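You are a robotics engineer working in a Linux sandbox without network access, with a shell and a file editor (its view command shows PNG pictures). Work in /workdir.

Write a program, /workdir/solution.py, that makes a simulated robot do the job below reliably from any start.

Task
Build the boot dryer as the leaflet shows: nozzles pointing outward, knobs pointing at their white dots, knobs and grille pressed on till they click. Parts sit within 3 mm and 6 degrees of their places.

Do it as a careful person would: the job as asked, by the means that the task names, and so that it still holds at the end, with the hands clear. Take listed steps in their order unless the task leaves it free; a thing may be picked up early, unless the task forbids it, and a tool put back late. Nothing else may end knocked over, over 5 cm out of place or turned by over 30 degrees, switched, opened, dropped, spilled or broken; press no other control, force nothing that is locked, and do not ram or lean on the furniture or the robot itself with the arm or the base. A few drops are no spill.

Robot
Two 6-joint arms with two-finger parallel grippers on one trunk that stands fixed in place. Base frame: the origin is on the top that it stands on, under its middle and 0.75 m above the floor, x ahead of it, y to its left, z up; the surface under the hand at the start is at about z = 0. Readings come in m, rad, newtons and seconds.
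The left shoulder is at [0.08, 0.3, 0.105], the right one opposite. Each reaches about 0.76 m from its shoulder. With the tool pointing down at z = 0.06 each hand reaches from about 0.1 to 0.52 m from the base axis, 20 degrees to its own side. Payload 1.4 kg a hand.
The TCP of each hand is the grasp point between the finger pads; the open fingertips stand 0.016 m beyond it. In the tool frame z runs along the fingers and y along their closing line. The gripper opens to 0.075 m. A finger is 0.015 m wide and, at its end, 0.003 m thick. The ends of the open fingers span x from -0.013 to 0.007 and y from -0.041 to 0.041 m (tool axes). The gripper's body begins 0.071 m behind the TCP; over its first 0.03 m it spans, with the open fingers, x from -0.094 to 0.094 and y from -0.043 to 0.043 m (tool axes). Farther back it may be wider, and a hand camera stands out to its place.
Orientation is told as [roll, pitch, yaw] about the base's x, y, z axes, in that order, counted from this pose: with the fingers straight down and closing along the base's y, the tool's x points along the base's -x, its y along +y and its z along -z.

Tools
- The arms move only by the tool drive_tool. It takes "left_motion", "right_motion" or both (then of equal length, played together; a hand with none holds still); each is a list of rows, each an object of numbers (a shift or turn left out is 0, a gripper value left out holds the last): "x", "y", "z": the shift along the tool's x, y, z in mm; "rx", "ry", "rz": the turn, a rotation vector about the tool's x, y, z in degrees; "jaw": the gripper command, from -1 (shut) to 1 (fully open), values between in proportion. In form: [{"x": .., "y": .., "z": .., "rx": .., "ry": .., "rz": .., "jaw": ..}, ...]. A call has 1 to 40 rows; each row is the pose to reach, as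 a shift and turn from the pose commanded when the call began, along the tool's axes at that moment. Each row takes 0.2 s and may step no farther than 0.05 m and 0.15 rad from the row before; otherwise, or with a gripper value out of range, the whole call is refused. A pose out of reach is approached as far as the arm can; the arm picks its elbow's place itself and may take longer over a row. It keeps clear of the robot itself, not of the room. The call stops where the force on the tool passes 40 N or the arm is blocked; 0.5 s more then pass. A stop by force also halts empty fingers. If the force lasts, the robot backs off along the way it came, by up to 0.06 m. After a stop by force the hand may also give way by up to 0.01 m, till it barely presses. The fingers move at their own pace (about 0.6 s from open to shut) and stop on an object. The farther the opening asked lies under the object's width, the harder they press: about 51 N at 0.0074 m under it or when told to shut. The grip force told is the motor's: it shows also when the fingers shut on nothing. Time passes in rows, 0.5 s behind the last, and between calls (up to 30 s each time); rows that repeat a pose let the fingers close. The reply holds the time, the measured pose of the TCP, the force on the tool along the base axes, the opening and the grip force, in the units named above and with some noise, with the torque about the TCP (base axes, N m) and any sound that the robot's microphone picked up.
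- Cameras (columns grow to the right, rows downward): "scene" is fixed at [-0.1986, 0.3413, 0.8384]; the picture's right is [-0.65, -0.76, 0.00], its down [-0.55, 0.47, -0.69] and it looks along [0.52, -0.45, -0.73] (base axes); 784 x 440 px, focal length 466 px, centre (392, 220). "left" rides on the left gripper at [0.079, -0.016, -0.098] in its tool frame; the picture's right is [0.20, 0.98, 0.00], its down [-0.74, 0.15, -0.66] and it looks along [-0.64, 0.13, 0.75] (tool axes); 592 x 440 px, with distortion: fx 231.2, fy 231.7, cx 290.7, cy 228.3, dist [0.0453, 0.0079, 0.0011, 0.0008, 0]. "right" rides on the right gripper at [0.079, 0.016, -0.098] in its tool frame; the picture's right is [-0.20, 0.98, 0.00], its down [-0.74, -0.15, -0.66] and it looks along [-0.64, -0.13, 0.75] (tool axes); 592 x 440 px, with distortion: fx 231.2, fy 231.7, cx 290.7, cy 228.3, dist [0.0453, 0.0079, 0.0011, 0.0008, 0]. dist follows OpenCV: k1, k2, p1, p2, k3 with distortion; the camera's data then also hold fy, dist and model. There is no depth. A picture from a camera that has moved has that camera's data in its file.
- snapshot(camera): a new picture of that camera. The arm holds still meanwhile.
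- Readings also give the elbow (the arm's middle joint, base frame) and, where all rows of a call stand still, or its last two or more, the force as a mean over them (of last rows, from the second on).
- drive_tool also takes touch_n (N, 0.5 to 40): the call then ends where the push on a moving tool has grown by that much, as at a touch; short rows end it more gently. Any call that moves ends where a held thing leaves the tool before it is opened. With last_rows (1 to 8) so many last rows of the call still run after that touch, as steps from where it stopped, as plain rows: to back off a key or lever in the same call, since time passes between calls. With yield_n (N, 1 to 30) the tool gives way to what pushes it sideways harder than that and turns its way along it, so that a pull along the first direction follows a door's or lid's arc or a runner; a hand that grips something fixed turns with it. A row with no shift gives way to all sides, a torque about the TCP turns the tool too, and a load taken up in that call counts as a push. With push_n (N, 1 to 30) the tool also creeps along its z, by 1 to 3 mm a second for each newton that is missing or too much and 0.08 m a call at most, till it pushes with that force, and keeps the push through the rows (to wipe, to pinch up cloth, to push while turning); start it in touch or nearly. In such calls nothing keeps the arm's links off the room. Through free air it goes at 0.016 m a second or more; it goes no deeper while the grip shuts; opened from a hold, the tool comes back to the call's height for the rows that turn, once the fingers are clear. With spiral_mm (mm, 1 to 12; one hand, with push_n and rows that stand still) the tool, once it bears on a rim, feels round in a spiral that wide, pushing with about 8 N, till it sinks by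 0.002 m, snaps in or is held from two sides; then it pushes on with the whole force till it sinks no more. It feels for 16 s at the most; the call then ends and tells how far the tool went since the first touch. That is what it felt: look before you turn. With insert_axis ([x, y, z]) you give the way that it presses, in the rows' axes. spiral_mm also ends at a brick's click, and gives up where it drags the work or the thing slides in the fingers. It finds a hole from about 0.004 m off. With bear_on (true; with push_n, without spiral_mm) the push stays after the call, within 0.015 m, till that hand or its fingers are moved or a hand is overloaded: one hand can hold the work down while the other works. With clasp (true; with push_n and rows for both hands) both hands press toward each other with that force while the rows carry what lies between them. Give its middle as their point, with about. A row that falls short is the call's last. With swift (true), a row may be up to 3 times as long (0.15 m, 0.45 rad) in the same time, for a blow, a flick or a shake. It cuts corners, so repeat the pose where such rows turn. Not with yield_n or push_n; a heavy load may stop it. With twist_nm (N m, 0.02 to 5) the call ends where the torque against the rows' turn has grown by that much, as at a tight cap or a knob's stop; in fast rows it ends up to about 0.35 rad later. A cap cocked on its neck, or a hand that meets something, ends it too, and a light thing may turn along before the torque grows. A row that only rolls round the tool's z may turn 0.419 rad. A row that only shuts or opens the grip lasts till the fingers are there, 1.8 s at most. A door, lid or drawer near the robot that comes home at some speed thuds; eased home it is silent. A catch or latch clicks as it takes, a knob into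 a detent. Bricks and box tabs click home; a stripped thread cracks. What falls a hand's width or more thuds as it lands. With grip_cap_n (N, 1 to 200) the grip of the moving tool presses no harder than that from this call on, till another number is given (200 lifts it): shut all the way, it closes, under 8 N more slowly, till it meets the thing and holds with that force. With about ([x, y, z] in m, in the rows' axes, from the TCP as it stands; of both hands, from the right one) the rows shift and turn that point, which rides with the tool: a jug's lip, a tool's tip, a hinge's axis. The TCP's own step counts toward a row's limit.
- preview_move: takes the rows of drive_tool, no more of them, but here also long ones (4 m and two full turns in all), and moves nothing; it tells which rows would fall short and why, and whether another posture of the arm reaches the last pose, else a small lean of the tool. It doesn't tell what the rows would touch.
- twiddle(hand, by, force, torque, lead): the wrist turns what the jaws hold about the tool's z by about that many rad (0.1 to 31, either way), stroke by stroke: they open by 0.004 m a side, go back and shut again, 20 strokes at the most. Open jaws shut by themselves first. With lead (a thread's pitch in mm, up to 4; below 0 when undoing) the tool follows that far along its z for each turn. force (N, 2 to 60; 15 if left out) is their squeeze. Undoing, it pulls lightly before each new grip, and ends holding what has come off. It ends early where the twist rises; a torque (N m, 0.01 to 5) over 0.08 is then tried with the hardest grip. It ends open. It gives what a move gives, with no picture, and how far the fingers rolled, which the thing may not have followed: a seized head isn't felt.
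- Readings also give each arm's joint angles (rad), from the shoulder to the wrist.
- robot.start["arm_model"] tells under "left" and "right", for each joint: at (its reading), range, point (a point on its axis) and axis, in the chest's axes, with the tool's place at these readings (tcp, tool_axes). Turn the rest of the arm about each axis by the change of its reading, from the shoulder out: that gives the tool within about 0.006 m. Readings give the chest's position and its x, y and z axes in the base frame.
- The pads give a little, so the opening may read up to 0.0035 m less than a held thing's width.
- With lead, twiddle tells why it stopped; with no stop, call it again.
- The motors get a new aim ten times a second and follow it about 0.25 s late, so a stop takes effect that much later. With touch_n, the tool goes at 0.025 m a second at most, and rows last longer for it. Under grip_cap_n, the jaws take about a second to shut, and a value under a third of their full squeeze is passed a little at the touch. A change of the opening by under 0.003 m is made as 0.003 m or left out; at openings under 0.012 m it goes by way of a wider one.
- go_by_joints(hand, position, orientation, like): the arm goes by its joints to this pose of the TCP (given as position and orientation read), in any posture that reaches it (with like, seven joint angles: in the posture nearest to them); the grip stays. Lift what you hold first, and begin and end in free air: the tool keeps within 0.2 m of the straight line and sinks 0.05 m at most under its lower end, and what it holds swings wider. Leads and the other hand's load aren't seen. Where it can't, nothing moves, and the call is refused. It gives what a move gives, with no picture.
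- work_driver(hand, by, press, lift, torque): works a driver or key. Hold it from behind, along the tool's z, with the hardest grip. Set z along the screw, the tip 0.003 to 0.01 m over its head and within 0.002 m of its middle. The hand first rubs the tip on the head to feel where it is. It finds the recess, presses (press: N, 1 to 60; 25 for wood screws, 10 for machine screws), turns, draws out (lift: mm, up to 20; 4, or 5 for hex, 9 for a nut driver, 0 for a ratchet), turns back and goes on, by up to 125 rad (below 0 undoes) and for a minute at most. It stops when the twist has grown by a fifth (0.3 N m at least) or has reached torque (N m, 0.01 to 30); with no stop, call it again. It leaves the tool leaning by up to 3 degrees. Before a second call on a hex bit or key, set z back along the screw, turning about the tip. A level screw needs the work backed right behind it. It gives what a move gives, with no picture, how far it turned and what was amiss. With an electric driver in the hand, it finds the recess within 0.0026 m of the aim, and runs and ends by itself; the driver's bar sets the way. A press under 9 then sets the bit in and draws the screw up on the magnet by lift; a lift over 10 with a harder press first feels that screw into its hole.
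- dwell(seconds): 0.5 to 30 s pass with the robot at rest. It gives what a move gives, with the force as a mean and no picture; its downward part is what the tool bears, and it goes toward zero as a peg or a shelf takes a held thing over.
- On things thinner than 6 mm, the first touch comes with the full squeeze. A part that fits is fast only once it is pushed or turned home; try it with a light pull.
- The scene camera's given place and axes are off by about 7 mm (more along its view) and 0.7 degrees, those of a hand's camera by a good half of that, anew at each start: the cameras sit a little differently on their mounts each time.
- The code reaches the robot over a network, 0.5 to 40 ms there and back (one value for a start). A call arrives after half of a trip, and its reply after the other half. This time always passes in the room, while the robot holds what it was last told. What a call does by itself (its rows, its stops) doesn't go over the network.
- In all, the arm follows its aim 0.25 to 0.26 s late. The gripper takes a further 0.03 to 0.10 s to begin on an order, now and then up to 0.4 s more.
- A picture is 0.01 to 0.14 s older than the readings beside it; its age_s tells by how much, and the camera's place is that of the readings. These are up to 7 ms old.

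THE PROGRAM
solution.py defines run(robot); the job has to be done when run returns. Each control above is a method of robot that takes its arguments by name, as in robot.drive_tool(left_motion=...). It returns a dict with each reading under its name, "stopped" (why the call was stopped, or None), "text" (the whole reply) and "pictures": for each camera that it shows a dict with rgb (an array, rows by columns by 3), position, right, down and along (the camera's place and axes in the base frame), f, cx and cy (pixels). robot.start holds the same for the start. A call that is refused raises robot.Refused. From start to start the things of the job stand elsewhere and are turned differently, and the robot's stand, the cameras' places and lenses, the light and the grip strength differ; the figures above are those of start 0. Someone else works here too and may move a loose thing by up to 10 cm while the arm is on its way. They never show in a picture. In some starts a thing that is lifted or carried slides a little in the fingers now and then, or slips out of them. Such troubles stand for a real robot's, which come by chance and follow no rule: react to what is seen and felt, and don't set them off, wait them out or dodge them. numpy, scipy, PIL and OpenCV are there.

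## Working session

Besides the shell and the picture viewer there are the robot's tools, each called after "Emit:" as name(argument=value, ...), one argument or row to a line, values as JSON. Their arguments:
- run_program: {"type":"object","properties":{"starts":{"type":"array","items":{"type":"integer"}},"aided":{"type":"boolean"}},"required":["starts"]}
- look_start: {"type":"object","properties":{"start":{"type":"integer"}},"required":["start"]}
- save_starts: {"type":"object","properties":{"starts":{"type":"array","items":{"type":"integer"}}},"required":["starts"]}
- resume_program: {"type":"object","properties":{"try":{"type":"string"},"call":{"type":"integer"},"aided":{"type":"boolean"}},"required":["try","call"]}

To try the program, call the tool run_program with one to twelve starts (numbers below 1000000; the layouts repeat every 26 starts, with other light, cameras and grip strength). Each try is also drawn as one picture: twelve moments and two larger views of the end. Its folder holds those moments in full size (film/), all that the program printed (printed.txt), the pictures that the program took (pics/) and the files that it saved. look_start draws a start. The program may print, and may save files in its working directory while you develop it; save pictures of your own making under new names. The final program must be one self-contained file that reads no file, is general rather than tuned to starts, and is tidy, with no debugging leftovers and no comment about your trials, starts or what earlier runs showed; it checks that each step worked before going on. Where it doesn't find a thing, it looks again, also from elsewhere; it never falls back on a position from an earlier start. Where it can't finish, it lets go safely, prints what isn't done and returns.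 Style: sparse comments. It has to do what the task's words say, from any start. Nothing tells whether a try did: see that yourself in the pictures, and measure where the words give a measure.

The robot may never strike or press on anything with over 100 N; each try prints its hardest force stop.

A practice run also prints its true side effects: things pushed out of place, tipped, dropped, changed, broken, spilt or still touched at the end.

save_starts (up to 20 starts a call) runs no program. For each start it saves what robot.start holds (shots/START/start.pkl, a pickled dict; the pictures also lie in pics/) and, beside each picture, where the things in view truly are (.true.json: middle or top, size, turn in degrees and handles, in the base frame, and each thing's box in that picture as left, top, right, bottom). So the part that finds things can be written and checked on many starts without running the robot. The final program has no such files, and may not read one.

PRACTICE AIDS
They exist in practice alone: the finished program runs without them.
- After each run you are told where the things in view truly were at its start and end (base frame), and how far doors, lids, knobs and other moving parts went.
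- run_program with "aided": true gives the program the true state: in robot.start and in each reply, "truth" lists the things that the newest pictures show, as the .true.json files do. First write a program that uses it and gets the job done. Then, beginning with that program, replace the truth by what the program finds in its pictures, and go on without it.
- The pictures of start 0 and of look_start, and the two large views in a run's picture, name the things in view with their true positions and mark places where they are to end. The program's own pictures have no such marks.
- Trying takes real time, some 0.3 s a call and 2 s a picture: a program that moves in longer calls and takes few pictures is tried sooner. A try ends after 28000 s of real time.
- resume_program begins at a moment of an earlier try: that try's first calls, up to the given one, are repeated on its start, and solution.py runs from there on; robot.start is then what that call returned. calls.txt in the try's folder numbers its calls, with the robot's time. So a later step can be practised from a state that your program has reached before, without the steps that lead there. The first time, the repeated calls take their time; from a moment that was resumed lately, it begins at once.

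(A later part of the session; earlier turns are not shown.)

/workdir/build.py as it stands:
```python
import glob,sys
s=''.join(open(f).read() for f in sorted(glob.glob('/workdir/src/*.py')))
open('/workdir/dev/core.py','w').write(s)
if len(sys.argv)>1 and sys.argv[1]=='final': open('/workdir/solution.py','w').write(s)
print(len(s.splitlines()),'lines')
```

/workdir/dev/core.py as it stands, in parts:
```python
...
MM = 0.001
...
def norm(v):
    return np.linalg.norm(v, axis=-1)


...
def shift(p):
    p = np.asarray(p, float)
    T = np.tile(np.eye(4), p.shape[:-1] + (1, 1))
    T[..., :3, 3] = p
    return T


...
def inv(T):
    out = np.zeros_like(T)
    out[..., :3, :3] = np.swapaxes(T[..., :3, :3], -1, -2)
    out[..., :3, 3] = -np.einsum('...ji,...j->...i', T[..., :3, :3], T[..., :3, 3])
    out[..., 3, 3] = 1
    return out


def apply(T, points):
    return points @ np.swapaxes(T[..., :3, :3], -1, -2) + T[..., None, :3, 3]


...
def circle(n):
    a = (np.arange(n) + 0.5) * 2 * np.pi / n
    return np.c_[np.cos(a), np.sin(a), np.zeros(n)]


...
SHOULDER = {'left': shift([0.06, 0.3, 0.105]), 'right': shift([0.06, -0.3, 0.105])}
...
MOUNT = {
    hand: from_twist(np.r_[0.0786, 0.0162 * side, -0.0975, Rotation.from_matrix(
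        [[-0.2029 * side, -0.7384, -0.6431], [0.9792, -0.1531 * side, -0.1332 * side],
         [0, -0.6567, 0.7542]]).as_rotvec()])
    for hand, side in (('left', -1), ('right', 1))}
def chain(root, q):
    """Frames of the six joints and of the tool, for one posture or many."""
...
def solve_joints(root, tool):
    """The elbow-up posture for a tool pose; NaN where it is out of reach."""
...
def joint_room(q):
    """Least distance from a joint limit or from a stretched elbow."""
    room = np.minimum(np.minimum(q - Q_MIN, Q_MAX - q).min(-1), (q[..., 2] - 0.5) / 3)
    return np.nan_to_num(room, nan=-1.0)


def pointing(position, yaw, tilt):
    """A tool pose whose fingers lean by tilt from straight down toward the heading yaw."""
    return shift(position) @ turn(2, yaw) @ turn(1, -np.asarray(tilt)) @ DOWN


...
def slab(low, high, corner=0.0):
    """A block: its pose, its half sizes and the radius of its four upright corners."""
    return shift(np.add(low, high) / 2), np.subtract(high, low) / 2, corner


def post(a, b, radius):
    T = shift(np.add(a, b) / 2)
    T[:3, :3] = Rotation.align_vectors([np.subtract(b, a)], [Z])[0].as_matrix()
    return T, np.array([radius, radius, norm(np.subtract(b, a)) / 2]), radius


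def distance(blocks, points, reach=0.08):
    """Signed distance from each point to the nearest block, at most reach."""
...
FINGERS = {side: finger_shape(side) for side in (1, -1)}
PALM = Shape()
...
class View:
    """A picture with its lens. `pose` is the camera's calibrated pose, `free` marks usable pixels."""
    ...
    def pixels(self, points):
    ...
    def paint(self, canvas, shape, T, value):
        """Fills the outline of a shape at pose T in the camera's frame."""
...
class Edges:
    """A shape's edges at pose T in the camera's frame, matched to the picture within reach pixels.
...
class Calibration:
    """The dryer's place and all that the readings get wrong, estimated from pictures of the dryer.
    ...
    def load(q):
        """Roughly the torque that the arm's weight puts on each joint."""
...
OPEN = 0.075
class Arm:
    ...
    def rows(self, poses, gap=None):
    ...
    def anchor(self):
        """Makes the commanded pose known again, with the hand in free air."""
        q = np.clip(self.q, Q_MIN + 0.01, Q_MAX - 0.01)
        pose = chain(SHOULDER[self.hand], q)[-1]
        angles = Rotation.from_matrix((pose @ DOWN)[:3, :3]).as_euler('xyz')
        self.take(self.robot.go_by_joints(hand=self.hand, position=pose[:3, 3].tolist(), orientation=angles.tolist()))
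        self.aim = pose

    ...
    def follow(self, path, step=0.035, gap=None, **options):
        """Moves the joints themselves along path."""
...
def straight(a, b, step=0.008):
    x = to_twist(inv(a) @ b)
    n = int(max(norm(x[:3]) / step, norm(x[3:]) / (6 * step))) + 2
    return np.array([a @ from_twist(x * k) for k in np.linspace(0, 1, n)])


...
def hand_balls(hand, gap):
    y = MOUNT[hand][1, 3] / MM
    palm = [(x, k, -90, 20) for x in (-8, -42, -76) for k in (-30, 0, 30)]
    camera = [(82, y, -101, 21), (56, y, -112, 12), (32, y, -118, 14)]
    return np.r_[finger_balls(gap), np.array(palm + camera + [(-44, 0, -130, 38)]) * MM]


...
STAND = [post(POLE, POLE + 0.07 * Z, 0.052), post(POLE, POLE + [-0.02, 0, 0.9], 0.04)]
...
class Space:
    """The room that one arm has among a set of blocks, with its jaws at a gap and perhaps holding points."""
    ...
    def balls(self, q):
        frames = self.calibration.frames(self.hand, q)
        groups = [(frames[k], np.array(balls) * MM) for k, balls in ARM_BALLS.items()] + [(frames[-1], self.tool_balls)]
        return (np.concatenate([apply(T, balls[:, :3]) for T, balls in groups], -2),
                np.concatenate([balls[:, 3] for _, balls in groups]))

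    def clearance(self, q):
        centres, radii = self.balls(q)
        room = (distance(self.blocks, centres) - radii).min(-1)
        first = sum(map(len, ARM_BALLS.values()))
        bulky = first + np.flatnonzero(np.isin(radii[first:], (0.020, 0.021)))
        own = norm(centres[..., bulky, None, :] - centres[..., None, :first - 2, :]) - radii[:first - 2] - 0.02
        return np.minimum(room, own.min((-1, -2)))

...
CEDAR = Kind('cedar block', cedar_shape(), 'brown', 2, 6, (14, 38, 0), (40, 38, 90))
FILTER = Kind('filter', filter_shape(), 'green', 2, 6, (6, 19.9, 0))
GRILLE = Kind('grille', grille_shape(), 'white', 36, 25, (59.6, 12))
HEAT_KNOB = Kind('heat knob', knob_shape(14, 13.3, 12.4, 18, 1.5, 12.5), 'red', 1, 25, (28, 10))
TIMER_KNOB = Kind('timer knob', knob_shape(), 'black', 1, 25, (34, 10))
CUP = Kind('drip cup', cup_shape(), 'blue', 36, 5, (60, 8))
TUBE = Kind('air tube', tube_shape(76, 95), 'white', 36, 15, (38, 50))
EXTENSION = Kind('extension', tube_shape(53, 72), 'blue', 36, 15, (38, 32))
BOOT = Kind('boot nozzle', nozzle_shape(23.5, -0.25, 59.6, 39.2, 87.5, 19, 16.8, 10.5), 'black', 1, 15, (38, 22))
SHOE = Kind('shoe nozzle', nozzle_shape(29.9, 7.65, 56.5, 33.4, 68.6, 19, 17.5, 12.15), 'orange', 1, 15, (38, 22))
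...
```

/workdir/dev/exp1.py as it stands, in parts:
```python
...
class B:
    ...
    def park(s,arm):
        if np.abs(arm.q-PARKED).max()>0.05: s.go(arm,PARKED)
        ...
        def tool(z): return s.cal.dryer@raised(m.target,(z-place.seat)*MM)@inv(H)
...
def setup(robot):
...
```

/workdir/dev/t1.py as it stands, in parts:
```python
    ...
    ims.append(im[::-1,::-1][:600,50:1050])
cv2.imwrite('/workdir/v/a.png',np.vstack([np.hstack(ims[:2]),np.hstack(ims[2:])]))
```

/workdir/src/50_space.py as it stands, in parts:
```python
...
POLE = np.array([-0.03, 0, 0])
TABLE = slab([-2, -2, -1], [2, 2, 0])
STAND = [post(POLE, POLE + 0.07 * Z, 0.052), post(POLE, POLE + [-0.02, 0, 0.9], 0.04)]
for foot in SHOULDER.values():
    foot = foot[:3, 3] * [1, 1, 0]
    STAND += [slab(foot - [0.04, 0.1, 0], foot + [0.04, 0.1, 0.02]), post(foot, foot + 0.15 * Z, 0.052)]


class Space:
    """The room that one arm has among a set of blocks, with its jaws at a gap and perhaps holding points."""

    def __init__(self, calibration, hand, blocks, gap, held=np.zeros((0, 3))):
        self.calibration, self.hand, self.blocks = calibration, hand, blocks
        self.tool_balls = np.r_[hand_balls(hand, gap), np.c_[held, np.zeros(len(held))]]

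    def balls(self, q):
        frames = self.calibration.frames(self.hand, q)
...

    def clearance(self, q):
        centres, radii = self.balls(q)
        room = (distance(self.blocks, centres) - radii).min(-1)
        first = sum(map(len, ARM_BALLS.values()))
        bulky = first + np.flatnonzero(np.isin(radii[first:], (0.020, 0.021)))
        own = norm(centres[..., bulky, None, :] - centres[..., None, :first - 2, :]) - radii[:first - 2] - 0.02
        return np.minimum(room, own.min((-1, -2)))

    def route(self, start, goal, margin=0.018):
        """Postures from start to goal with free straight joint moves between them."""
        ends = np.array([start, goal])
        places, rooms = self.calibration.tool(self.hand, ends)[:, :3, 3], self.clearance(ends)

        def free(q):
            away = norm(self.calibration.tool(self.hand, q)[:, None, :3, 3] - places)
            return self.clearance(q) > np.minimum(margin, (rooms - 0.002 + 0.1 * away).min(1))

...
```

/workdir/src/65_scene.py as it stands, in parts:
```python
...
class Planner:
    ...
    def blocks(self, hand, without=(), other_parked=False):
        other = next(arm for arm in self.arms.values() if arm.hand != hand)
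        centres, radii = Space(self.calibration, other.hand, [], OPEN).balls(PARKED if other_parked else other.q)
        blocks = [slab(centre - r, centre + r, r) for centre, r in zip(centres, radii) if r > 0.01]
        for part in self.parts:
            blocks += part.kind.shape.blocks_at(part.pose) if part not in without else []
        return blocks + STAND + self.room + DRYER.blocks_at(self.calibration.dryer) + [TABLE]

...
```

```bash
cd /workdir; cut -c1-900 runs/009_start1/printed.txt
```

```text
time 4.158945083618164
t: 8.8
left_position: [0.258, 0.2984, 0.3054]
left_orientation: [-0.009, -0.955, 0.007]
left_wrist_force: [-0.9, 0.9, 1.2]
left_ft_torque: [0.02, 0.06, -0.01]
left_finger_gap: 0.075
left_finger_force: 0.1
left_joint angles: [0.01, -0.717, 0.0, 1.756, 1.148, 1.578, 0.01]
left_elbow: [-0.093, 0.3019, 0.3042]
right_position: [0.2571, -0.2988, 0.3038]
right_orientation: [0.007, -0.95, -0.005]
right_wrist_force: [0.0, 0.6, 1.7]
right_ft_torque: [0.04, 0.06, -0.01]
right_finger_gap: 0.075
right_finger_force: 0.1
right_joint angles: [0.007, -0.719, 0.0, 1.759, 1.152, 1.574, 0.007]
right_elbow: [-0.0941, -0.3014, 0.3039]
right joints allow a turn about the tool's z of: [2.269, -2.269]
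chest position: [0.0001, 0.0, 0.105]
chest axes: [[1.0, 0.0, 0.0], [0.0, 1.0, 0.0], [0.0, 0.0, 1.0]]
dict_keys(['stopped', 'text', 't', 'left_position', 'left_orientation', 'left_wrist_force', 'left_ft_torque', 'left_finger_gap', 'left_finger_force', 'left_joint angles', 'left_elbow', 'right_position', 'right_orientation', 'right_wrist_force', 'right_ft_torque', 'right_finger_gap', 'right_finger_force', 'right_joint angles', 'right_elbow', "right joints allow a turn about the tool's z of", 'chest position', 'chest axes', 'truth', 'pictures'])
right (0.115, -0.4) -20 12 0.09284329414367676 {'stopped': None, 'text': "right hand would fall short: row 4, 5, 6 (row 4: the arm would meet the robot's body; short by 0.006 m and 0.0 rad; no clear posture reaches the last pose from here; it does with the tool turned by [0.227, 0.105, 0.035] rad about the base axes)", 'right hand would fall short': "row 4, 5, 6 (row 4: the arm would meet the robot's body; short by 0.006 m and 0.0 rad; no clear posture reaches the last pose from here; it does with the tool turned by [0.227, 0.105, 0.035] rad about the base axes)", 'truth': [{'name': 'boot dryer base', 'centre': [0.334, -0.008, 0.042], 'size': [0.27, 0.24, 0.084], 'yaw': -90.0, 'tilt': 0, 'foot_top_z': [0.0, 0.084]}, {'name': 'cedar scent block', 'centre': [0.075, -0.157, 0.023], 'size': [0.04, 0.014, 0.045], 'yaw': -24.0, 'tilt': 0, 'foot_top_z': [0.0, 0.045]}, {'name': 'drip cup', 'cent
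right (0.075, -0.157) -24 12 0.12119770050048828 {'stopped': None, 'text': 'right hand would fall short: row 1, 2, 3, 4, 5, 6 (row 1: joint 4 at its end (1 is at the shoulder); short by 0.175 m and 0.506 rad; no clear posture reaches the last pose from here)', 'right hand would fall short': 'row 1, 2, 3, 4, 5, 6 (row 1: joint 4 at its end (1 is at the shoulder); short by 0.175 m and 0.506 rad; no clear posture reaches the last pose from here)', 'truth': [{'name': 'boot dryer base', 'centre': [0.334, -0.008, 0.042], 'size': [0.27, 0.24, 0.084], 'yaw': -90.0, 'tilt': 0, 'foot_top_z': [0.0, 0.084]}, {'name': 'cedar scent block', 'centre': [0.075, -0.157, 0.023], 'size': [0.04, 0.014, 0.045], 'yaw': -24.0, 'tilt': 0, 'foot_top_z': [0.0, 0.045]}, {'name': 'drip cup', 'centre': [0.163, 0.492, 0.007], 'size': [0.06, 0.06, 0.014], 'yaw': -160.0, 'tilt': 0, 'foot_top_z': [0.0, 0.014]}, {'name': '
left (0.075, -0.157) -114 24 0.07276558876037598 {'stopped': None, 'text': 'every row is in reach', 'every row is in reach': '', 'truth': [{'name': 'boot dryer base', 'centre': [0.334, -0.008, 0.042], 'size': [0.27, 0.24, 0.084], 'yaw': -90.0, 'tilt': 0, 'foot_top_z': [0.0, 0.084]}, {'name': 'cedar scent block', 'centre': [0.075, -0.157, 0.023], 'size': [0.04, 0.014, 0.045], 'yaw': -24.0, 'tilt': 0, 'foot_top_z': [0.0, 0.045]}, {'name': 'drip cup', 'centre': [0.163, 0.492, 0.007], 'size': [0.06, 0.06, 0.014], 'yaw': -160.0, 'tilt': 0, 'foot_top_z': [0.0, 0.014]}, {'name': 'long air tube', 'centre': [0.205, 0.376, 0.048], 'size': [0.038, 0.038, 0.095], 'yaw': 133.0, 'tilt': 0, 'foot_top_z': [0.0, 0.095]}, {'name': 'shoe nozzle', 'centre': [0.401, 0.206, 0.04], 'size': [0.059, 0.038, 0.08], 'yaw': -50.0, 'tilt': 0, 'foot_top_z': [0.0, 0.08]}, {'name': 'drip cup', 'centre': [0.52, -0.288, 0
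right (0.075, -0.157) 156 12 0.15371370315551758 {'stopped': None, 'text': "right hand would fall short: row 4, 5, 6 (row 4: the arm would meet the robot's body; short by 0.017 m and 0.0 rad; no clear posture reaches the last pose from here)", 'right hand would fall short': "row 4, 5, 6 (row 4: the arm would meet the robot's body; short by 0.017 m and 0.0 rad; no clear posture reaches the last pose from here)", 'truth': [{'name': 'boot dryer base', 'centre': [0.334, -0.008, 0.042], 'size': [0.27, 0.24, 0.084], 'yaw': -90.0, 'tilt': 0, 'foot_top_z': [0.0, 0.084]}, {'name': 'cedar scent block', 'centre': [0.075, -0.157, 0.023], 'size': [0.04, 0.014, 0.045], 'yaw': -24.0, 'tilt': 0, 'foot_top_z': [0.0, 0.045]}, {'name': 'drip cup', 'centre': [0.163, 0.492, 0.007], 'size': [0.06, 0.06, 0.014], 'yaw': -160.0, 'tilt': 0, 'foot_top_z': [0.0, 0.014]}, {'name': 'long air tube', 'centre': [0.205, 
right (0.19, -0.3) 0 0 0.09198379516601562 {'stopped': None, 'text': "right hand would fall short: row 4, 5, 6 (row 4: the arm would meet the robot's body; short by 0.017 m and 0.0 rad; no clear posture reaches the last pose from here; it does with the tool turned by [-0.192, 0.192, 0.0] rad about the base axes)", 'right hand would fall short': "row 4, 5, 6 (row 4: the arm would meet the robot's body; short by 0.017 m and 0.0 rad; no clear posture reaches the last pose from here; it does with the tool turned by [-0.192, 0.192, 0.0] rad about the base axes)", 'truth': [{'name': 'boot dryer base', 'centre': [0.334, -0.008, 0.042], 'size': [0.27, 0.24, 0.084], 'yaw': -90.0, 'tilt': 0, 'foot_top_z': [0.0, 0.084]}, {'name': 'cedar scent block', 'centre': [0.075, -0.157, 0.023], 'size': [0.04, 0.014, 0.045], 'yaw': -24.0, 'tilt': 0, 'foot_top_z': [0.0, 0.045]}, {'name': 'drip cup', 'centre': [
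right (0.19, -0.3) 90 0 0.09249210357666016 {'stopped': None, 'text': "right hand would fall short: row 5, 6 (row 5: the arm would meet the robot's body; short by 0.006 m and 0.0 rad; another posture of the arm reaches the last pose)", 'right hand would fall short': "row 5, 6 (row 5: the arm would meet the robot's body; short by 0.006 m and 0.0 rad; another posture of the arm reaches the last pose)", 'truth': [{'name': 'boot dryer base', 'centre': [0.334, -0.008, 0.042], 'size': [0.27, 0.24, 0.084], 'yaw': -90.0, 'tilt': 0, 'foot_top_z': [0.0, 0.084]}, {'name': 'cedar scent block', 'centre': [0.075, -0.157, 0.023], 'size': [0.04, 0.014, 0.045], 'yaw': -24.0, 'tilt': 0, 'foot_top_z': [0.0, 0.045]}, {'name': 'drip cup', 'centre': [0.163, 0.492, 0.007], 'size': [0.06, 0.06, 0.014], 'yaw': -160.0, 'tilt': 0, 'foot_top_z': [0.0, 0.014]}, {'name': 'long air tube', 'centre': [0.205, 0.376, 0.04
left (0.03, 0.08) -90 0 0.1452484130859375 {'stopped': None, 'text': "left hand would fall short: row 1, 2, 3, 4, 5, 6 (row 1: the arm would meet the robot's body; short by 0.019 m and 0.087 rad; no clear posture reaches the last pose from here; it does with the tool turned by [-0.524, 0.0, 0.0] rad about the base axes)", 'left hand would fall short': "row 1, 2, 3, 4, 5, 6 (row 1: the arm would meet the robot's body; short by 0.019 m and 0.087 rad; no clear posture reaches the last pose from here; it does with the tool turned by [-0.524, 0.0, 0.0] rad about the base axes)", 'truth': [{'name': 'boot dryer base', 'centre': [0.334, -0.008, 0.042], 'size': [0.27, 0.24, 0.084], 'yaw': -90.0, 'tilt': 0, 'foot_top_z': [0.0, 0.084]}, {'name': 'cedar scent block', 'centre': [0.075, -0.157, 0.023], 'size': [0.04, 0.014, 0.045], 'yaw': -24.0, 'tilt': 0, 'foot_top_z': [0.0, 0.045]}, {'name': 'drip c
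```

```bash
cd /workdir && cat > solution.py <<'EOF'
import sys; sys.path.insert(0,'/workdir/dev')
from exp1 import *
import re
def run(robot):
    b=setup(robot)
    for arm in b.arms.values():
        arm.follow([arm.q-[0,0.1,0,0.1,0,0]]); arm.anchor(); b.park(arm)
    rng=np.random.default_rng(0); out=[]; t0=time.time()
    while time.time()-t0<200:
        h=rng.choice(['left','right']); arm=b.arms[h]
        p=rng.uniform([-0.15,-0.55,0.015],[0.25,0.55,0.1 if rng.random()<0.7 else 0.3])
        T=pointing(p,rng.uniform(-np.pi,np.pi),rng.uniform(-0.1,1))
        q=solve_joints(SHOULDER[h],T)
        if joint_room(q)<0.02: continue
        sp=Space(b.cal,h,STAND,OPEN); c=sp.clearance(q[None])[0]
        if not -0.035<c<0.026: continue
        p0=p+rng.normal(0,0.08,3)*[1,1,0.6]+[0.04,0,0.04]; T0=shift(p0-p)@T
        line=solve_joints(SHOULDER[h],straight(T0,T,0.01))
        if joint_room(line).min()<0.02 or sp.clearance(line[:1])[0]<0.024 or len(line)>22: continue
        qa=solve_joints(SHOULDER[h],arm.aim)
        mid=np.r_[line[0][0],qa[1:]]
        path=np.r_[np.linspace(qa,mid,7)[1:],np.linspace(mid,line[0],12)[1:],line[1:]]
        try: r=robot.preview_move(**{h+'_motion':arm.rows(chain(SHOULDER[h],path)[-1])})
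        except robot.Refused as e: continue
        out.append((h,path,r['text']))
    pickle.dump(out,open('prev.pkl','wb')); print(len(out))
EOF
```

```text
(no output)
```

Emit:
run_program(
  starts=[1],
  aided=true,
)

```text
start 1: the program ran to its end; ended at 43 s after 1400 calls; force stops 0; side effects: none; picture: runs/010_start1/film.png
truly, at the start (base frame, m): boot dryer base middle [0.334, -0.008, 0.042], turned -90.0 degrees; cedar scent block middle [0.075, -0.157, 0.023], turned -24.0 degrees; drip cup middle [0.163, 0.492, 0.007], turned -160.0 degrees; long air tube middle [0.205, 0.376, 0.048], turned 133.0 degrees; shoe nozzle middle [0.401, 0.206, 0.04], turned -50.0 degrees; drip cup middle [0.52, -0.288, 0.007], turned 162.0 degrees; long air tube middle [0.115, -0.4, 0.048], turned 87.0 degrees; shoe nozzle middle [0.333, -0.247, 0.04], turned 6.0 degrees; drip cup middle [0.026, 0.157, 0.007], turned 143.0 degrees; long air tube middle [0.53, 0.368, 0.048], turned -32.0 degrees; short extension tube middle [0.362, 0.404, 0.036], turned -73.0 degrees; boot nozzle middle [0.444, 0.342, 0.048], turned 144.0 degrees; drip cup middle [0.404, -0.522, 0.007], turned -23.0 degrees; long air tube middle [0.458, -0.37, 0.048], turned -91.0 degrees; short extension tube middle [0.38, -0.344, 0.036], turned 168.0 degrees; boot nozzle middle [0.314, -0.377, 0.048], turned -93.0 degrees
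truly, at the end (base frame, m): boot dryer base middle [0.334, -0.008, 0.042], turned -90.0 degrees; cedar scent block middle [0.075, -0.157, 0.023], turned -24.0 degrees; drip cup middle [0.163, 0.492, 0.007], turned -160.0 degrees; long air tube middle [0.205, 0.376, 0.048], turned 133.0 degrees; shoe nozzle middle [0.401, 0.206, 0.04], turned -50.0 degrees; drip cup middle [0.52, -0.288, 0.007], turned 162.0 degrees; long air tube middle [0.115, -0.4, 0.048], turned 87.0 degrees; shoe nozzle middle [0.333, -0.247, 0.04], turned 6.0 degrees; drip cup middle [0.026, 0.157, 0.007], turned 143.0 degrees; long air tube middle [0.53, 0.368, 0.048], turned -32.0 degrees; short extension tube middle [0.362, 0.404, 0.036], turned -73.0 degrees; boot nozzle middle [0.444, 0.342, 0.048], turned 144.0 degrees; drip cup middle [0.404, -0.522, 0.007], turned -23.0 degrees; long air tube middle [0.458, -0.37, 0.048], turned -91.0 degrees; short extension tube middle [0.38, -0.344, 0.036], turned 168.0 degrees; boot nozzle middle [0.314, -0.377, 0.048], turned -93.0 degrees
1394
```

```bash
cd /workdir/dev && cat > t4.py <<'EOF'
from exp1 import *
import re,collections
D=pickle.load(open('/workdir/runs/010_start1/prev.pkl','rb'))
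cnt=collections.Counter(); C={'left':[],'right':[]}; F={'left':[],'right':[]}
for h,path,text in D:
    m=re.search(r'\(row (\d+): ([^;]*); short by ([\d.]+) m and ([\d.]+) rad',text)
    if not m: cnt['free' if 'every row' in text else text[:80]]+=1; F[h]+=list(path[-4:]); continue
    k=int(m[1])-1; cnt[m[2]+(' early' if k<18 else '')]+=1
    if 'body' in m[2] and k>=18:
        T=chain(SHOULDER[h],path[k-1:k+1])[-1]; L=norm(T[1,:3,3]-T[0,:3,3]); u=np.clip(1-float(m[3])/L,0,1)
        C[h].append(path[k-1]+u*(path[k]-path[k-1])); F[h]+=list(path[max(k-3,17):k])
print(cnt)
pickle.dump((C,F),open('/workdir/d1/self.pkl','wb'))
cal=Calibration()
names=['pole0','pole1','plateL','colL','plateR','colR']
for h in C:
    q=np.array(C[h]); sp=Space(cal,h,STAND,OPEN); c,r=sp.balls(q)
    d=np.array([distance([b],c,0.2)-r for b in STAND])  # block,n,ball
    bi=d.min(2).argmin(0); dm=d.min((0,2)); bl=d.min(0).argmin(1)
    for k,n in enumerate(names):
        s=bi==k
        if s.any(): print(h,n,s.sum(),np.percentile(dm[s]*1000,[0,10,50,90,100]))
    print(sorted(collections.Counter(bl).items()))
    qf=np.array(F[h]); print('free',np.percentile(sp.clearance(qf)*1000,[0,1,5,20]))
print([(i,tuple((b*1000).round())) for i,b in enumerate(hand_balls('left',OPEN),9)][-14:])
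EOF
python3 t4.py | sed 's/np.float64//g;s/np.int64//g'
```

```text
Counter({'free': 664, "the arm would meet the robot's body": 637, "the arm would meet the robot's body early": 32, 'joint 4 at its end (1 is at the shoulder) early': 24, 'the arm would meet the other arm': 18, 'joint 1 at its end (1 is at the shoulder) early': 9, 'the arm would meet the other arm early': 6, 'joint 6 at its end (1 is at the shoulder) early': 2, 'joint 1, 4 at its end (1 is at the shoulder) early': 2})
left pole0 44 [ 2.3  8.5 18.9 24.6 34.1]
left pole1 59 [-34.2 -17.2  -1.5  14.6  28.2]
left plateL 25 [-3.3  4.8 15.2 26.8 27.8]
left colL 150 [-18.1  -4.7   9.3  21.7  31.5]
left plateR 18 [ 0.5 10.6 19.4 25.1 28.8]
left colR 9 [ 3.2  5.7 17.5 25.7 27.2]
[((0), 48), ((5), 1), ((6), 1), ((7), 5), ((8), 3), ((9), 6), ((10), 9), ((12), 4), ((13), 3), ((14), 3), ((15), 1), ((18), 5), ((22), 6), ((23), 2), ((24), 4), ((26), 1), ((27), 1), ((28), 4), ((29), 2), ((30), 4), ((32), 1), ((34), 1), ((35), 2), ((36), 6), ((37), 1), ((39), 5), ((40), 13), ((41), 12), ((42), 15), ((43), 2), ((44), 2), ((45), 1), ((46), 3), ((47), 2), ((48), 6), ((49), 1), ((51), 1), ((55), 6), ((56), 2), ((57), 4), ((58), 106)]
free [-34.2 -17.   -3.4   8.5]
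right pole0 44 [-8.1  7.4 16.9 27.2 29.8]
right pole1 80 [-21.4 -12.2   3.9  17.7  29.4]
right plateL 19 [ 4.3 10.  18.4 26.3 32.3]
right colL 8 [10.  13.4 20.6 26.6 30.5]
right plateR 25 [ 2.9  7.3 14.6 20.9 26.5]
right colR 156 [-21.6  -5.5   8.2  21.   28.7]
[((0), 46), ((4), 3), ((7), 1), ((8), 2), ((9), 12), ((10), 7), ((11), 3), ((12), 6), ((13), 4), ((14), 1), ((15), 4), ((16), 2), ((17), 3), ((18), 2), ((21), 4), ((24), 1), ((25), 2), ((27), 3), ((29), 6), ((30), 1), ((33), 4), ((34), 2), ((35), 7), ((36), 4), ((38), 3), ((39), 10), ((40), 6), ((41), 22), ((42), 13), ((43), 3), ((44), 1), ((45), 4), ((46), 2), ((47), 12), ((48), 3), ((49), 1), ((51), 1), ((55), 5), ((56), 2), ((57), 12), ((58), 102)]
free [-34.4 -18.   -5.2   7.7]
[(48, ((-57.0), (-48.0), (-62.0), (11.0))), (49, ((-8.0), (-30.0), (-90.0), (20.0))), (50, ((-8.0), (0.0), (-90.0), (20.0))), (51, ((-8.0), (30.0), (-90.0), (20.0))), (52, ((-42.0), (-30.0), (-90.0), (20.0))), (53, ((-42.0), (0.0), (-90.0), (20.0))), (54, ((-42.0), (30.0), (-90.0), (20.0))), (55, ((-76.0), (-30.0), (-90.0), (20.0))), (56, ((-76.0), (0.0), (-90.0), (20.0))), (57, ((-76.0), (30.0), (-90.0), (20.0))), (58, ((82.0), (-16.0), (-101.0), (21.0))), (59, ((56.0), (-16.0), (-112.0), (12.0))), (60, ((32.0), (-16.0), (-118.0), (14.0))), (61, ((-44.0), (0.0), (-130.0), (38.0)))]
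```

```bash
cd /workdir/dev && cat > t5.py <<'EOF'
from exp1 import *
from scipy.optimize import least_squares
C,F=pickle.load(open('/workdir/d1/self.pkl','rb'))
cal=Calibration()
names='px phx phy ptop cx chx chy ctop ccorner bx br btop mx0 mx1 mr camx camz camr tipgrow'.split()
x0=np.array([60,50,110,35,60,60,60,160,40,-30,65,85,-30,-200,40,82,-101,21,0.])
def model(x):
    p=dict(zip(names,x*MM)); B=[]
    for s in (1,-1):
        B+=[slab([p['px']-p['phx'],s*.3-p['phy'],-0.1],[p['px']+p['phx'],s*.3+p['phy'],p['ptop']]),slab([p['cx']-p['chx'],s*.3-p['chy'],-0.1],[p['cx']+p['chx'],s*.3+p['chy'],p['ctop']],min(p['ccorner'],p['chx'],p['chy']))]
    B+=[post([p['bx'],0,-0.1],[p['bx'],0,p['btop']],p['br']),post([p['mx0'],0,0.05],[p['mx1'],0,0.55],p['mr'])]
    return B,p
pre={}
for nm,S in (('C',C),('F',F)):
    for h in S:
        q=np.array(S[h])[::1 if nm=='C' else 2]; c,r=Space(cal,h,[],OPEN).balls(q); pre[nm,h]=(c[:,2:],r[2:].copy(),cal.tool(h,q))
def dist(x,nm,h,full=False):
    B,p=model(x); c,r,T=pre[nm,h]; c=c.copy(); r=r.copy()
    c[:,56]=apply(T,np.array([[p['camx'],MOUNT[h][1,3],p['camz']]]))[:,0]; r[56]=p['camr']; r[7:47]+=p['tipgrow']
    import core
    out=[]
    for T_,half,corner in B:
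        X_=np.abs((c-T_[:3,3])@T_[:3,:3])-(half-[corner,corner,0]); x_,y,z=np.moveaxis(X_,-1,0)
        side=np.hypot(x_.clip(0),y.clip(0))+np.maximum(x_,y).clip(None,0)-corner
        out.append(np.hypot(side.clip(0),z.clip(0))+np.maximum(side,z).clip(None,0)-r)
    out=np.array(out)
    return out if full else out.min((0,2))
def res(x): return np.concatenate([dist(x,'C',h)*1000 for h in C]+[0.5*np.minimum(dist(x,'F',h),0)*1000 for h in C]+[(x-x0)*0.02])
r=least_squares(res,x0,loss='soft_l1',f_scale=2,max_nfev=40)
print(dict(zip(names,r.x.round(1).tolist())))
for h in C:
    d=dist(r.x,'C',h,True); bi=d.min(2).argmin(0); dm=d.min((0,2))
    for k in range(6):
        s=bi==k
        if s.any(): print(h,k,s.sum(),np.percentile(dm[s]*1000,[0,10,50,90,98,100]))
    w=np.argsort(-dm)[:8]; print([(int(bi[i]),int(d.min(0)[i].argmin())+2,round(dm[i]*1000)) for i in w])
    print('free',np.percentile(dist(r.x,'F',h)*1000,[0,1,5,20]))
EOF
time python3 t5.py
```

```text
{'px': 61.6, 'phx': -26.6, 'phy': 47.5, 'ptop': 9.8, 'cx': 60.4, 'chx': -18.3, 'chy': -17.4, 'ctop': 97.4, 'ccorner': -20.4, 'bx': -25.3, 'br': -9.3, 'btop': 10.0, 'mx0': 13.1, 'mx1': -234.0, 'mr': -50.5, 'camx': 92.2, 'camz': -105.6, 'camr': 93.0, 'tipgrow': 85.8}
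left 0 56 [-10.4  -6.9  -0.3   5.4   9.6  11.3]
left 1 116 [-14.9  -5.    0.2   5.5  10.7  16.8]
left 2 28 [-11.4  -6.5   0.6   5.1   6.7   6.9]
left 3 2 [-6.  -5.1 -1.3  2.4  3.2  3.4]
left 4 23 [-15.8  -5.5   1.3   6.3   9.1   9.9]
left 5 80 [-17.9  -6.8  -0.1  10.8  15.3  37.5]
[(5, 47, 38), (1, 58, 17), (5, 40, 16), (5, 39, 15), (5, 40, 14), (1, 58, 14), (5, 40, 14), (5, 48, 13)]
free [-19.4  -8.3  -2.3   5.3]
right 0 29 [-10.9  -2.4  -0.4   4.3   6.4   6.5]
right 1 2 [-2.6 -2.6 -2.4 -2.3 -2.2 -2.2]
right 2 58 [-12.4  -6.5   1.3   5.7   7.6  22.7]
right 3 124 [-12.5  -5.4   0.5   6.7  14.2  22. ]
right 4 21 [-15.   -5.8   0.9   7.2  17.2  20.7]
right 5 98 [-14.2  -4.7   0.8  14.4  17.4  53.8]
[(5, 47, 54), (2, 9, 23), (3, 17, 22), (4, 39, 21), (5, 39, 20), (5, 47, 17), (5, 40, 17), (5, 47, 17)]
free [-15.   -9.1  -1.9   5.4]
real	0m33.306s
user	0m31.999s
sys	0m4.454s
```

```bash
cd /workdir/dev && python3 - <<'EOF'
s=open('t5.py').read()
s=s.replace("camx camz camr tipgrow","grow cgrow").replace("82,-101,21,0.]","20,10.]").replace("x0=np.array([60,50,110,35,60,60,60,160,40,-30,65,85,-30,-200,40,","x0=np.array([60,35,100,15,60,45,45,160,30,-30,45,60,-10,-230,35,")
s=s.replace("    c[:,56]=apply(T,np.array([[p['camx'],MOUNT[h][1,3],p['camz']]]))[:,0]; r[56]=p['camr']; r[7:47]+=p['tipgrow']\n","    r=r+p['grow']; r[56:59]+=p['cgrow']\n")
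s=s.replace("r=least_squares(res,x0,","lo=np.full(len(x0),-400.); lo[[1,2,5,6,8,10,14]]=5; hi=np.full(len(x0),400.); hi[15]=20.1; lo[15]=19.9\nr=least_squares(res,x0,bounds=(lo,hi),")
open('t5.py','w').write(s)
EOF
python3 t5.py
```

```text
{'px': 60.3, 'phx': 22.1, 'phy': 90.2, 'ptop': 42.7, 'cx': 63.6, 'chx': 41.4, 'chy': 42.8, 'ctop': 122.8, 'ccorner': 35.7, 'bx': -1.3, 'br': 36.7, 'btop': 35.7, 'mx0': 19.5, 'mx1': -172.2, 'mr': 5.2, 'grow': 20.1, 'cgrow': -6.1}
left 0 54 [-10.8  -5.   -0.6   5.7   9.   11.5]
left 1 118 [-17.7  -7.5   1.3   9.7  28.   38.3]
left 2 27 [-4.6 -1.3  0.8  4.5  7.3  8.7]
left 3 3 [-7.8 -7.4 -5.9  0.2  1.4  1.7]
left 4 36 [-8.2 -2.7 -0.1  2.7  6.7 13.8]
left 5 67 [-14.2 -10.    0.1  10.2  17.5  28.6]
[(1, 58, 38), (1, 58, 31), (5, 8, 29), (1, 58, 28), (1, 58, 27), (1, 58, 21), (1, 58, 19), (5, 55, 18)]
free [-13.9  -7.   -1.5   5.8]
right 0 29 [-8.2 -3.   1.8  5.   9.1 11.7]
right 1 2 [-4.4 -3.8 -1.4  1.1  1.6  1.7]
right 2 52 [-6.4 -3.8 -0.7  5.   6.7 22.7]
right 3 130 [-15.8  -7.7   1.1  13.2  25.4  38.4]
right 4 33 [-5.2 -2.   0.2  4.4  6.1  7.8]
right 5 86 [-13.9  -4.8   0.8  12.1  22.   37.2]
[(3, 58, 38), (5, 57, 37), (3, 58, 34), (3, 30, 26), (3, 58, 25), (2, 10, 23), (5, 44, 22), (5, 48, 22)]
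free [-15.   -8.2  -1.9   5.9]
```

```bash
cd /workdir && python3 - <<'EOF'
p='src/50_space.py'; s=open(p).read()
a=s.index('POLE = '); b=s.index('class Space')
s=s[:a]+'''TABLE = slab([-2, -2, -1], [2, 2, 0])
STAND = [post(0 * Z, 0.036 * Z, 0.037), post([0.02, 0, 0.05], [-0.25, 0, 0.75], 0.012)]
for y in (0.3, -0.3):
    STAND += [slab([0.038, y - 0.09, 0], [0.082, y + 0.09, 0.043]), post([0.063, y, 0], [0.063, y, 0.123], 0.044)]
KEEP_OFF = 0.017


'''+s[b:]
a=s.index('    def clearance'); b=s.index('    def route')
s=s[:a]+'''    def clearance(self, q):
        """Room to the blocks, and to where the robot stops short of its own stand or arm."""
        centres, radii = self.balls(q)
        room = (distance(self.blocks, centres) - radii).min(-1)
        stand = (distance(STAND, centres[..., 2:, :], 0.1) - radii[2:] - KEEP_OFF).min(-1)
        bulky = centres[..., np.isin(radii, (0.020, 0.021)), None, :]
        own = (norm(bulky - centres[..., None, :7, :]) - radii[:7] - 0.02).min((-1, -2)) - OWN
        return np.min([room, stand, own], 0)

'''+s[b:]
s=s.replace("KEEP_OFF = 0.017\n","KEEP_OFF = 0.017\nOWN = 0.0\n")
open(p,'w').write(s)
p='src/65_scene.py'; s=open(p).read()
s=s.replace("blocks + STAND + self.room","blocks + self.room")
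open(p,'w').write(s)
EOF
python3 build.py; cd dev; cat > t6.py <<'EOF'
from exp1 import *
C,F=pickle.load(open('/workdir/d1/self.pkl','rb'))
cal=Calibration()
for h in C:
    sp=Space(cal,h,[],OPEN)
    for nm,S in (('C',C),('F',F)):
        q=np.array(S[h]); c,r=sp.balls(q)
        stand=(distance(STAND,c[:,2:],0.1)-r[2:]-0.02).min(-1)
        bulky=c[:,np.isin(r,(0.02,0.021)),None,:]; o=(norm(bulky-c[:,None,:7])-r[:7]-0.02); own=o.min((1,2))
        if nm=='C':
            w=np.flatnonzero(stand>0.012); print(h,[(round(stand[i]*1000),round(own[i]*1000),np.unravel_index(o[i].argmin(),o[i].shape)[1].item()) for i in w])
        print(nm,'own',np.percentile(own*1000,[0,1,5,20]),'all',np.percentile(sp.clearance(q)*1000,[0,1,10,50,90,99]))
EOF
python3 t6.py
```

```text
1135 lines
left [(22, 21, 0), (15, 23, 0), (28, 8, 0), (25, 14, 0), (21, 22, 0), (22, 125, 6), (12, 90, 0)]
C own [ 8.  19.5 39.2 81.7] all [-20.6 -19.7 -11.4   0.5   7.9  17.5]
F own [ 9.3 24.1 51.9 85.5] all [-18.7 -13.   -0.6  16.2  28.   28. ]
right [(23, 8, 0), (22, 9, 0), (15, 29, 0), (28, 104, 0), (19, 25, 0), (15, 107, 0), (15, 83, 0), (27, 11, 0), (28, 8, 0), (20, -5, 0)]
C own [-4.7  8.3 41.3 80.1] all [-19.2 -17.5  -9.9   1.4   9.   18.2]
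F own [-4.1 22.4 46.2 84. ] all [-19.2 -10.9  -0.4  15.9  28.   28. ]
```

```bash
cd /workdir && sed -i 's/^OWN = 0.0$/OWN = 0.012/' src/50_space.py && python3 build.py && cd dev && cat > ov.py <<'EOF'
import sys; sys.path.insert(0,'/workdir/dev')
from core import *
import pickle
KINDS={k.name:k for k in (CEDAR,FILTER,GRILLE,HEAT_KNOB,TIMER_KNOB,CUP,TUBE,EXTENSION,BOOT,SHOE)}
def mkview(e):
    v=View(e['hand'],e['pic']); v.pose=e['pose']; v.q=e.get('q'); v.way=e.get('way')
    if e['hand']!='scene':
        c=np.zeros_like(v.free); T=inv(e['mount']); v.paint(c,PALM,T,1)
        for k in (1,-1): v.paint(c,FINGERS[k],T@shift([0,k*e['gap']/2,0]),1)
        v.free=1-cv2.dilate(c,np.ones((7,7),np.uint8))
    return v
def crop(v,shape,T,size=330,label='',draw=True,gamma=0.7):
    uv=v.pixels(apply(T,shape.corners)); c=(uv.min(0)+uv.max(0))/2; w=max((uv.max(0)-uv.min(0)).max()*1.25,40); s=size/w
    if v.camera!='scene': s=-s
    M=np.array([[s,0,size/2-s*c[0]],[0,s,size/2-s*c[1]]])
    im=cv2.warpAffine((255*(v.rgb[...,::-1]/255.)**gamma).astype('u1'),M,(size,size),flags=cv2.INTER_CUBIC)
    if draw:
        e=Edges(v,shape,T,2)
        for p,o,wt in zip(e.uv,e.offset,e.weight):
            q=M@np.r_[p,1]; cv2.circle(im,(int(q[0]*4),int(q[1]*4)),5,(0,255,0) if abs(o)<0.8 and wt>0.3 else (0,0,255),-1,cv2.LINE_AA,2)
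    cv2.putText(im,label,(3,14),0,0.45,(0,255,255),1); return im
def sheet(ims,cols,out='/workdir/v/a.png'):
    while len(ims)%cols: ims.append(ims[0]*0)
    cv2.imwrite(out,np.vstack([np.hstack(ims[i:i+cols]) for i in range(0,len(ims),cols)]))
if __name__=='__main__':
    L=pickle.load(open(sys.argv[1],'rb')); names=sys.argv[2].split(','); ims=[]
    for i,e in enumerate(L):
        if e.get('kind') and (any(n in e['kind'] for n in names) or str(i) in names): ims.append(crop(mkview(e),KINDS[e['kind']].shape,e['T'],label=f"{i} {e['tag']} {e['kind']}"))
    sheet(ims[:20],5)
EOF
python3 ov.py ../runs/008_start1/log.pkl boot,shoe; python3 - <<'EOF'
import pickle
L=pickle.load(open('/workdir/runs/008_start1/log.pkl','rb'))
print([(i,e['tag'],e.get('kind','')[:5]) for i,e in enumerate(L) if e['tag'] in('pre',)][::2])
EOF
```

```text
1135 lines
[(18, 'pre', 'cedar'), (24, 'pre', 'filte'), (30, 'pre', 'grill'), (36, 'pre', 'heat '), (42, 'pre', 'timer'), (48, 'pre', 'drip '), (54, 'pre', 'drip '), (60, 'pre', 'drip '), (66, 'pre', 'drip '), (72, 'pre', 'air t'), (78, 'pre', 'air t'), (84, 'pre', 'air t'), (90, 'pre', 'air t'), (96, 'pre', 'exten'), (102, 'pre', 'exten'), (108, 'pre', 'boot '), (114, 'pre', 'boot '), (118, 'pre', 'boot '), (124, 'pre', 'shoe '), (130, 'pre', 'shoe ')]
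```

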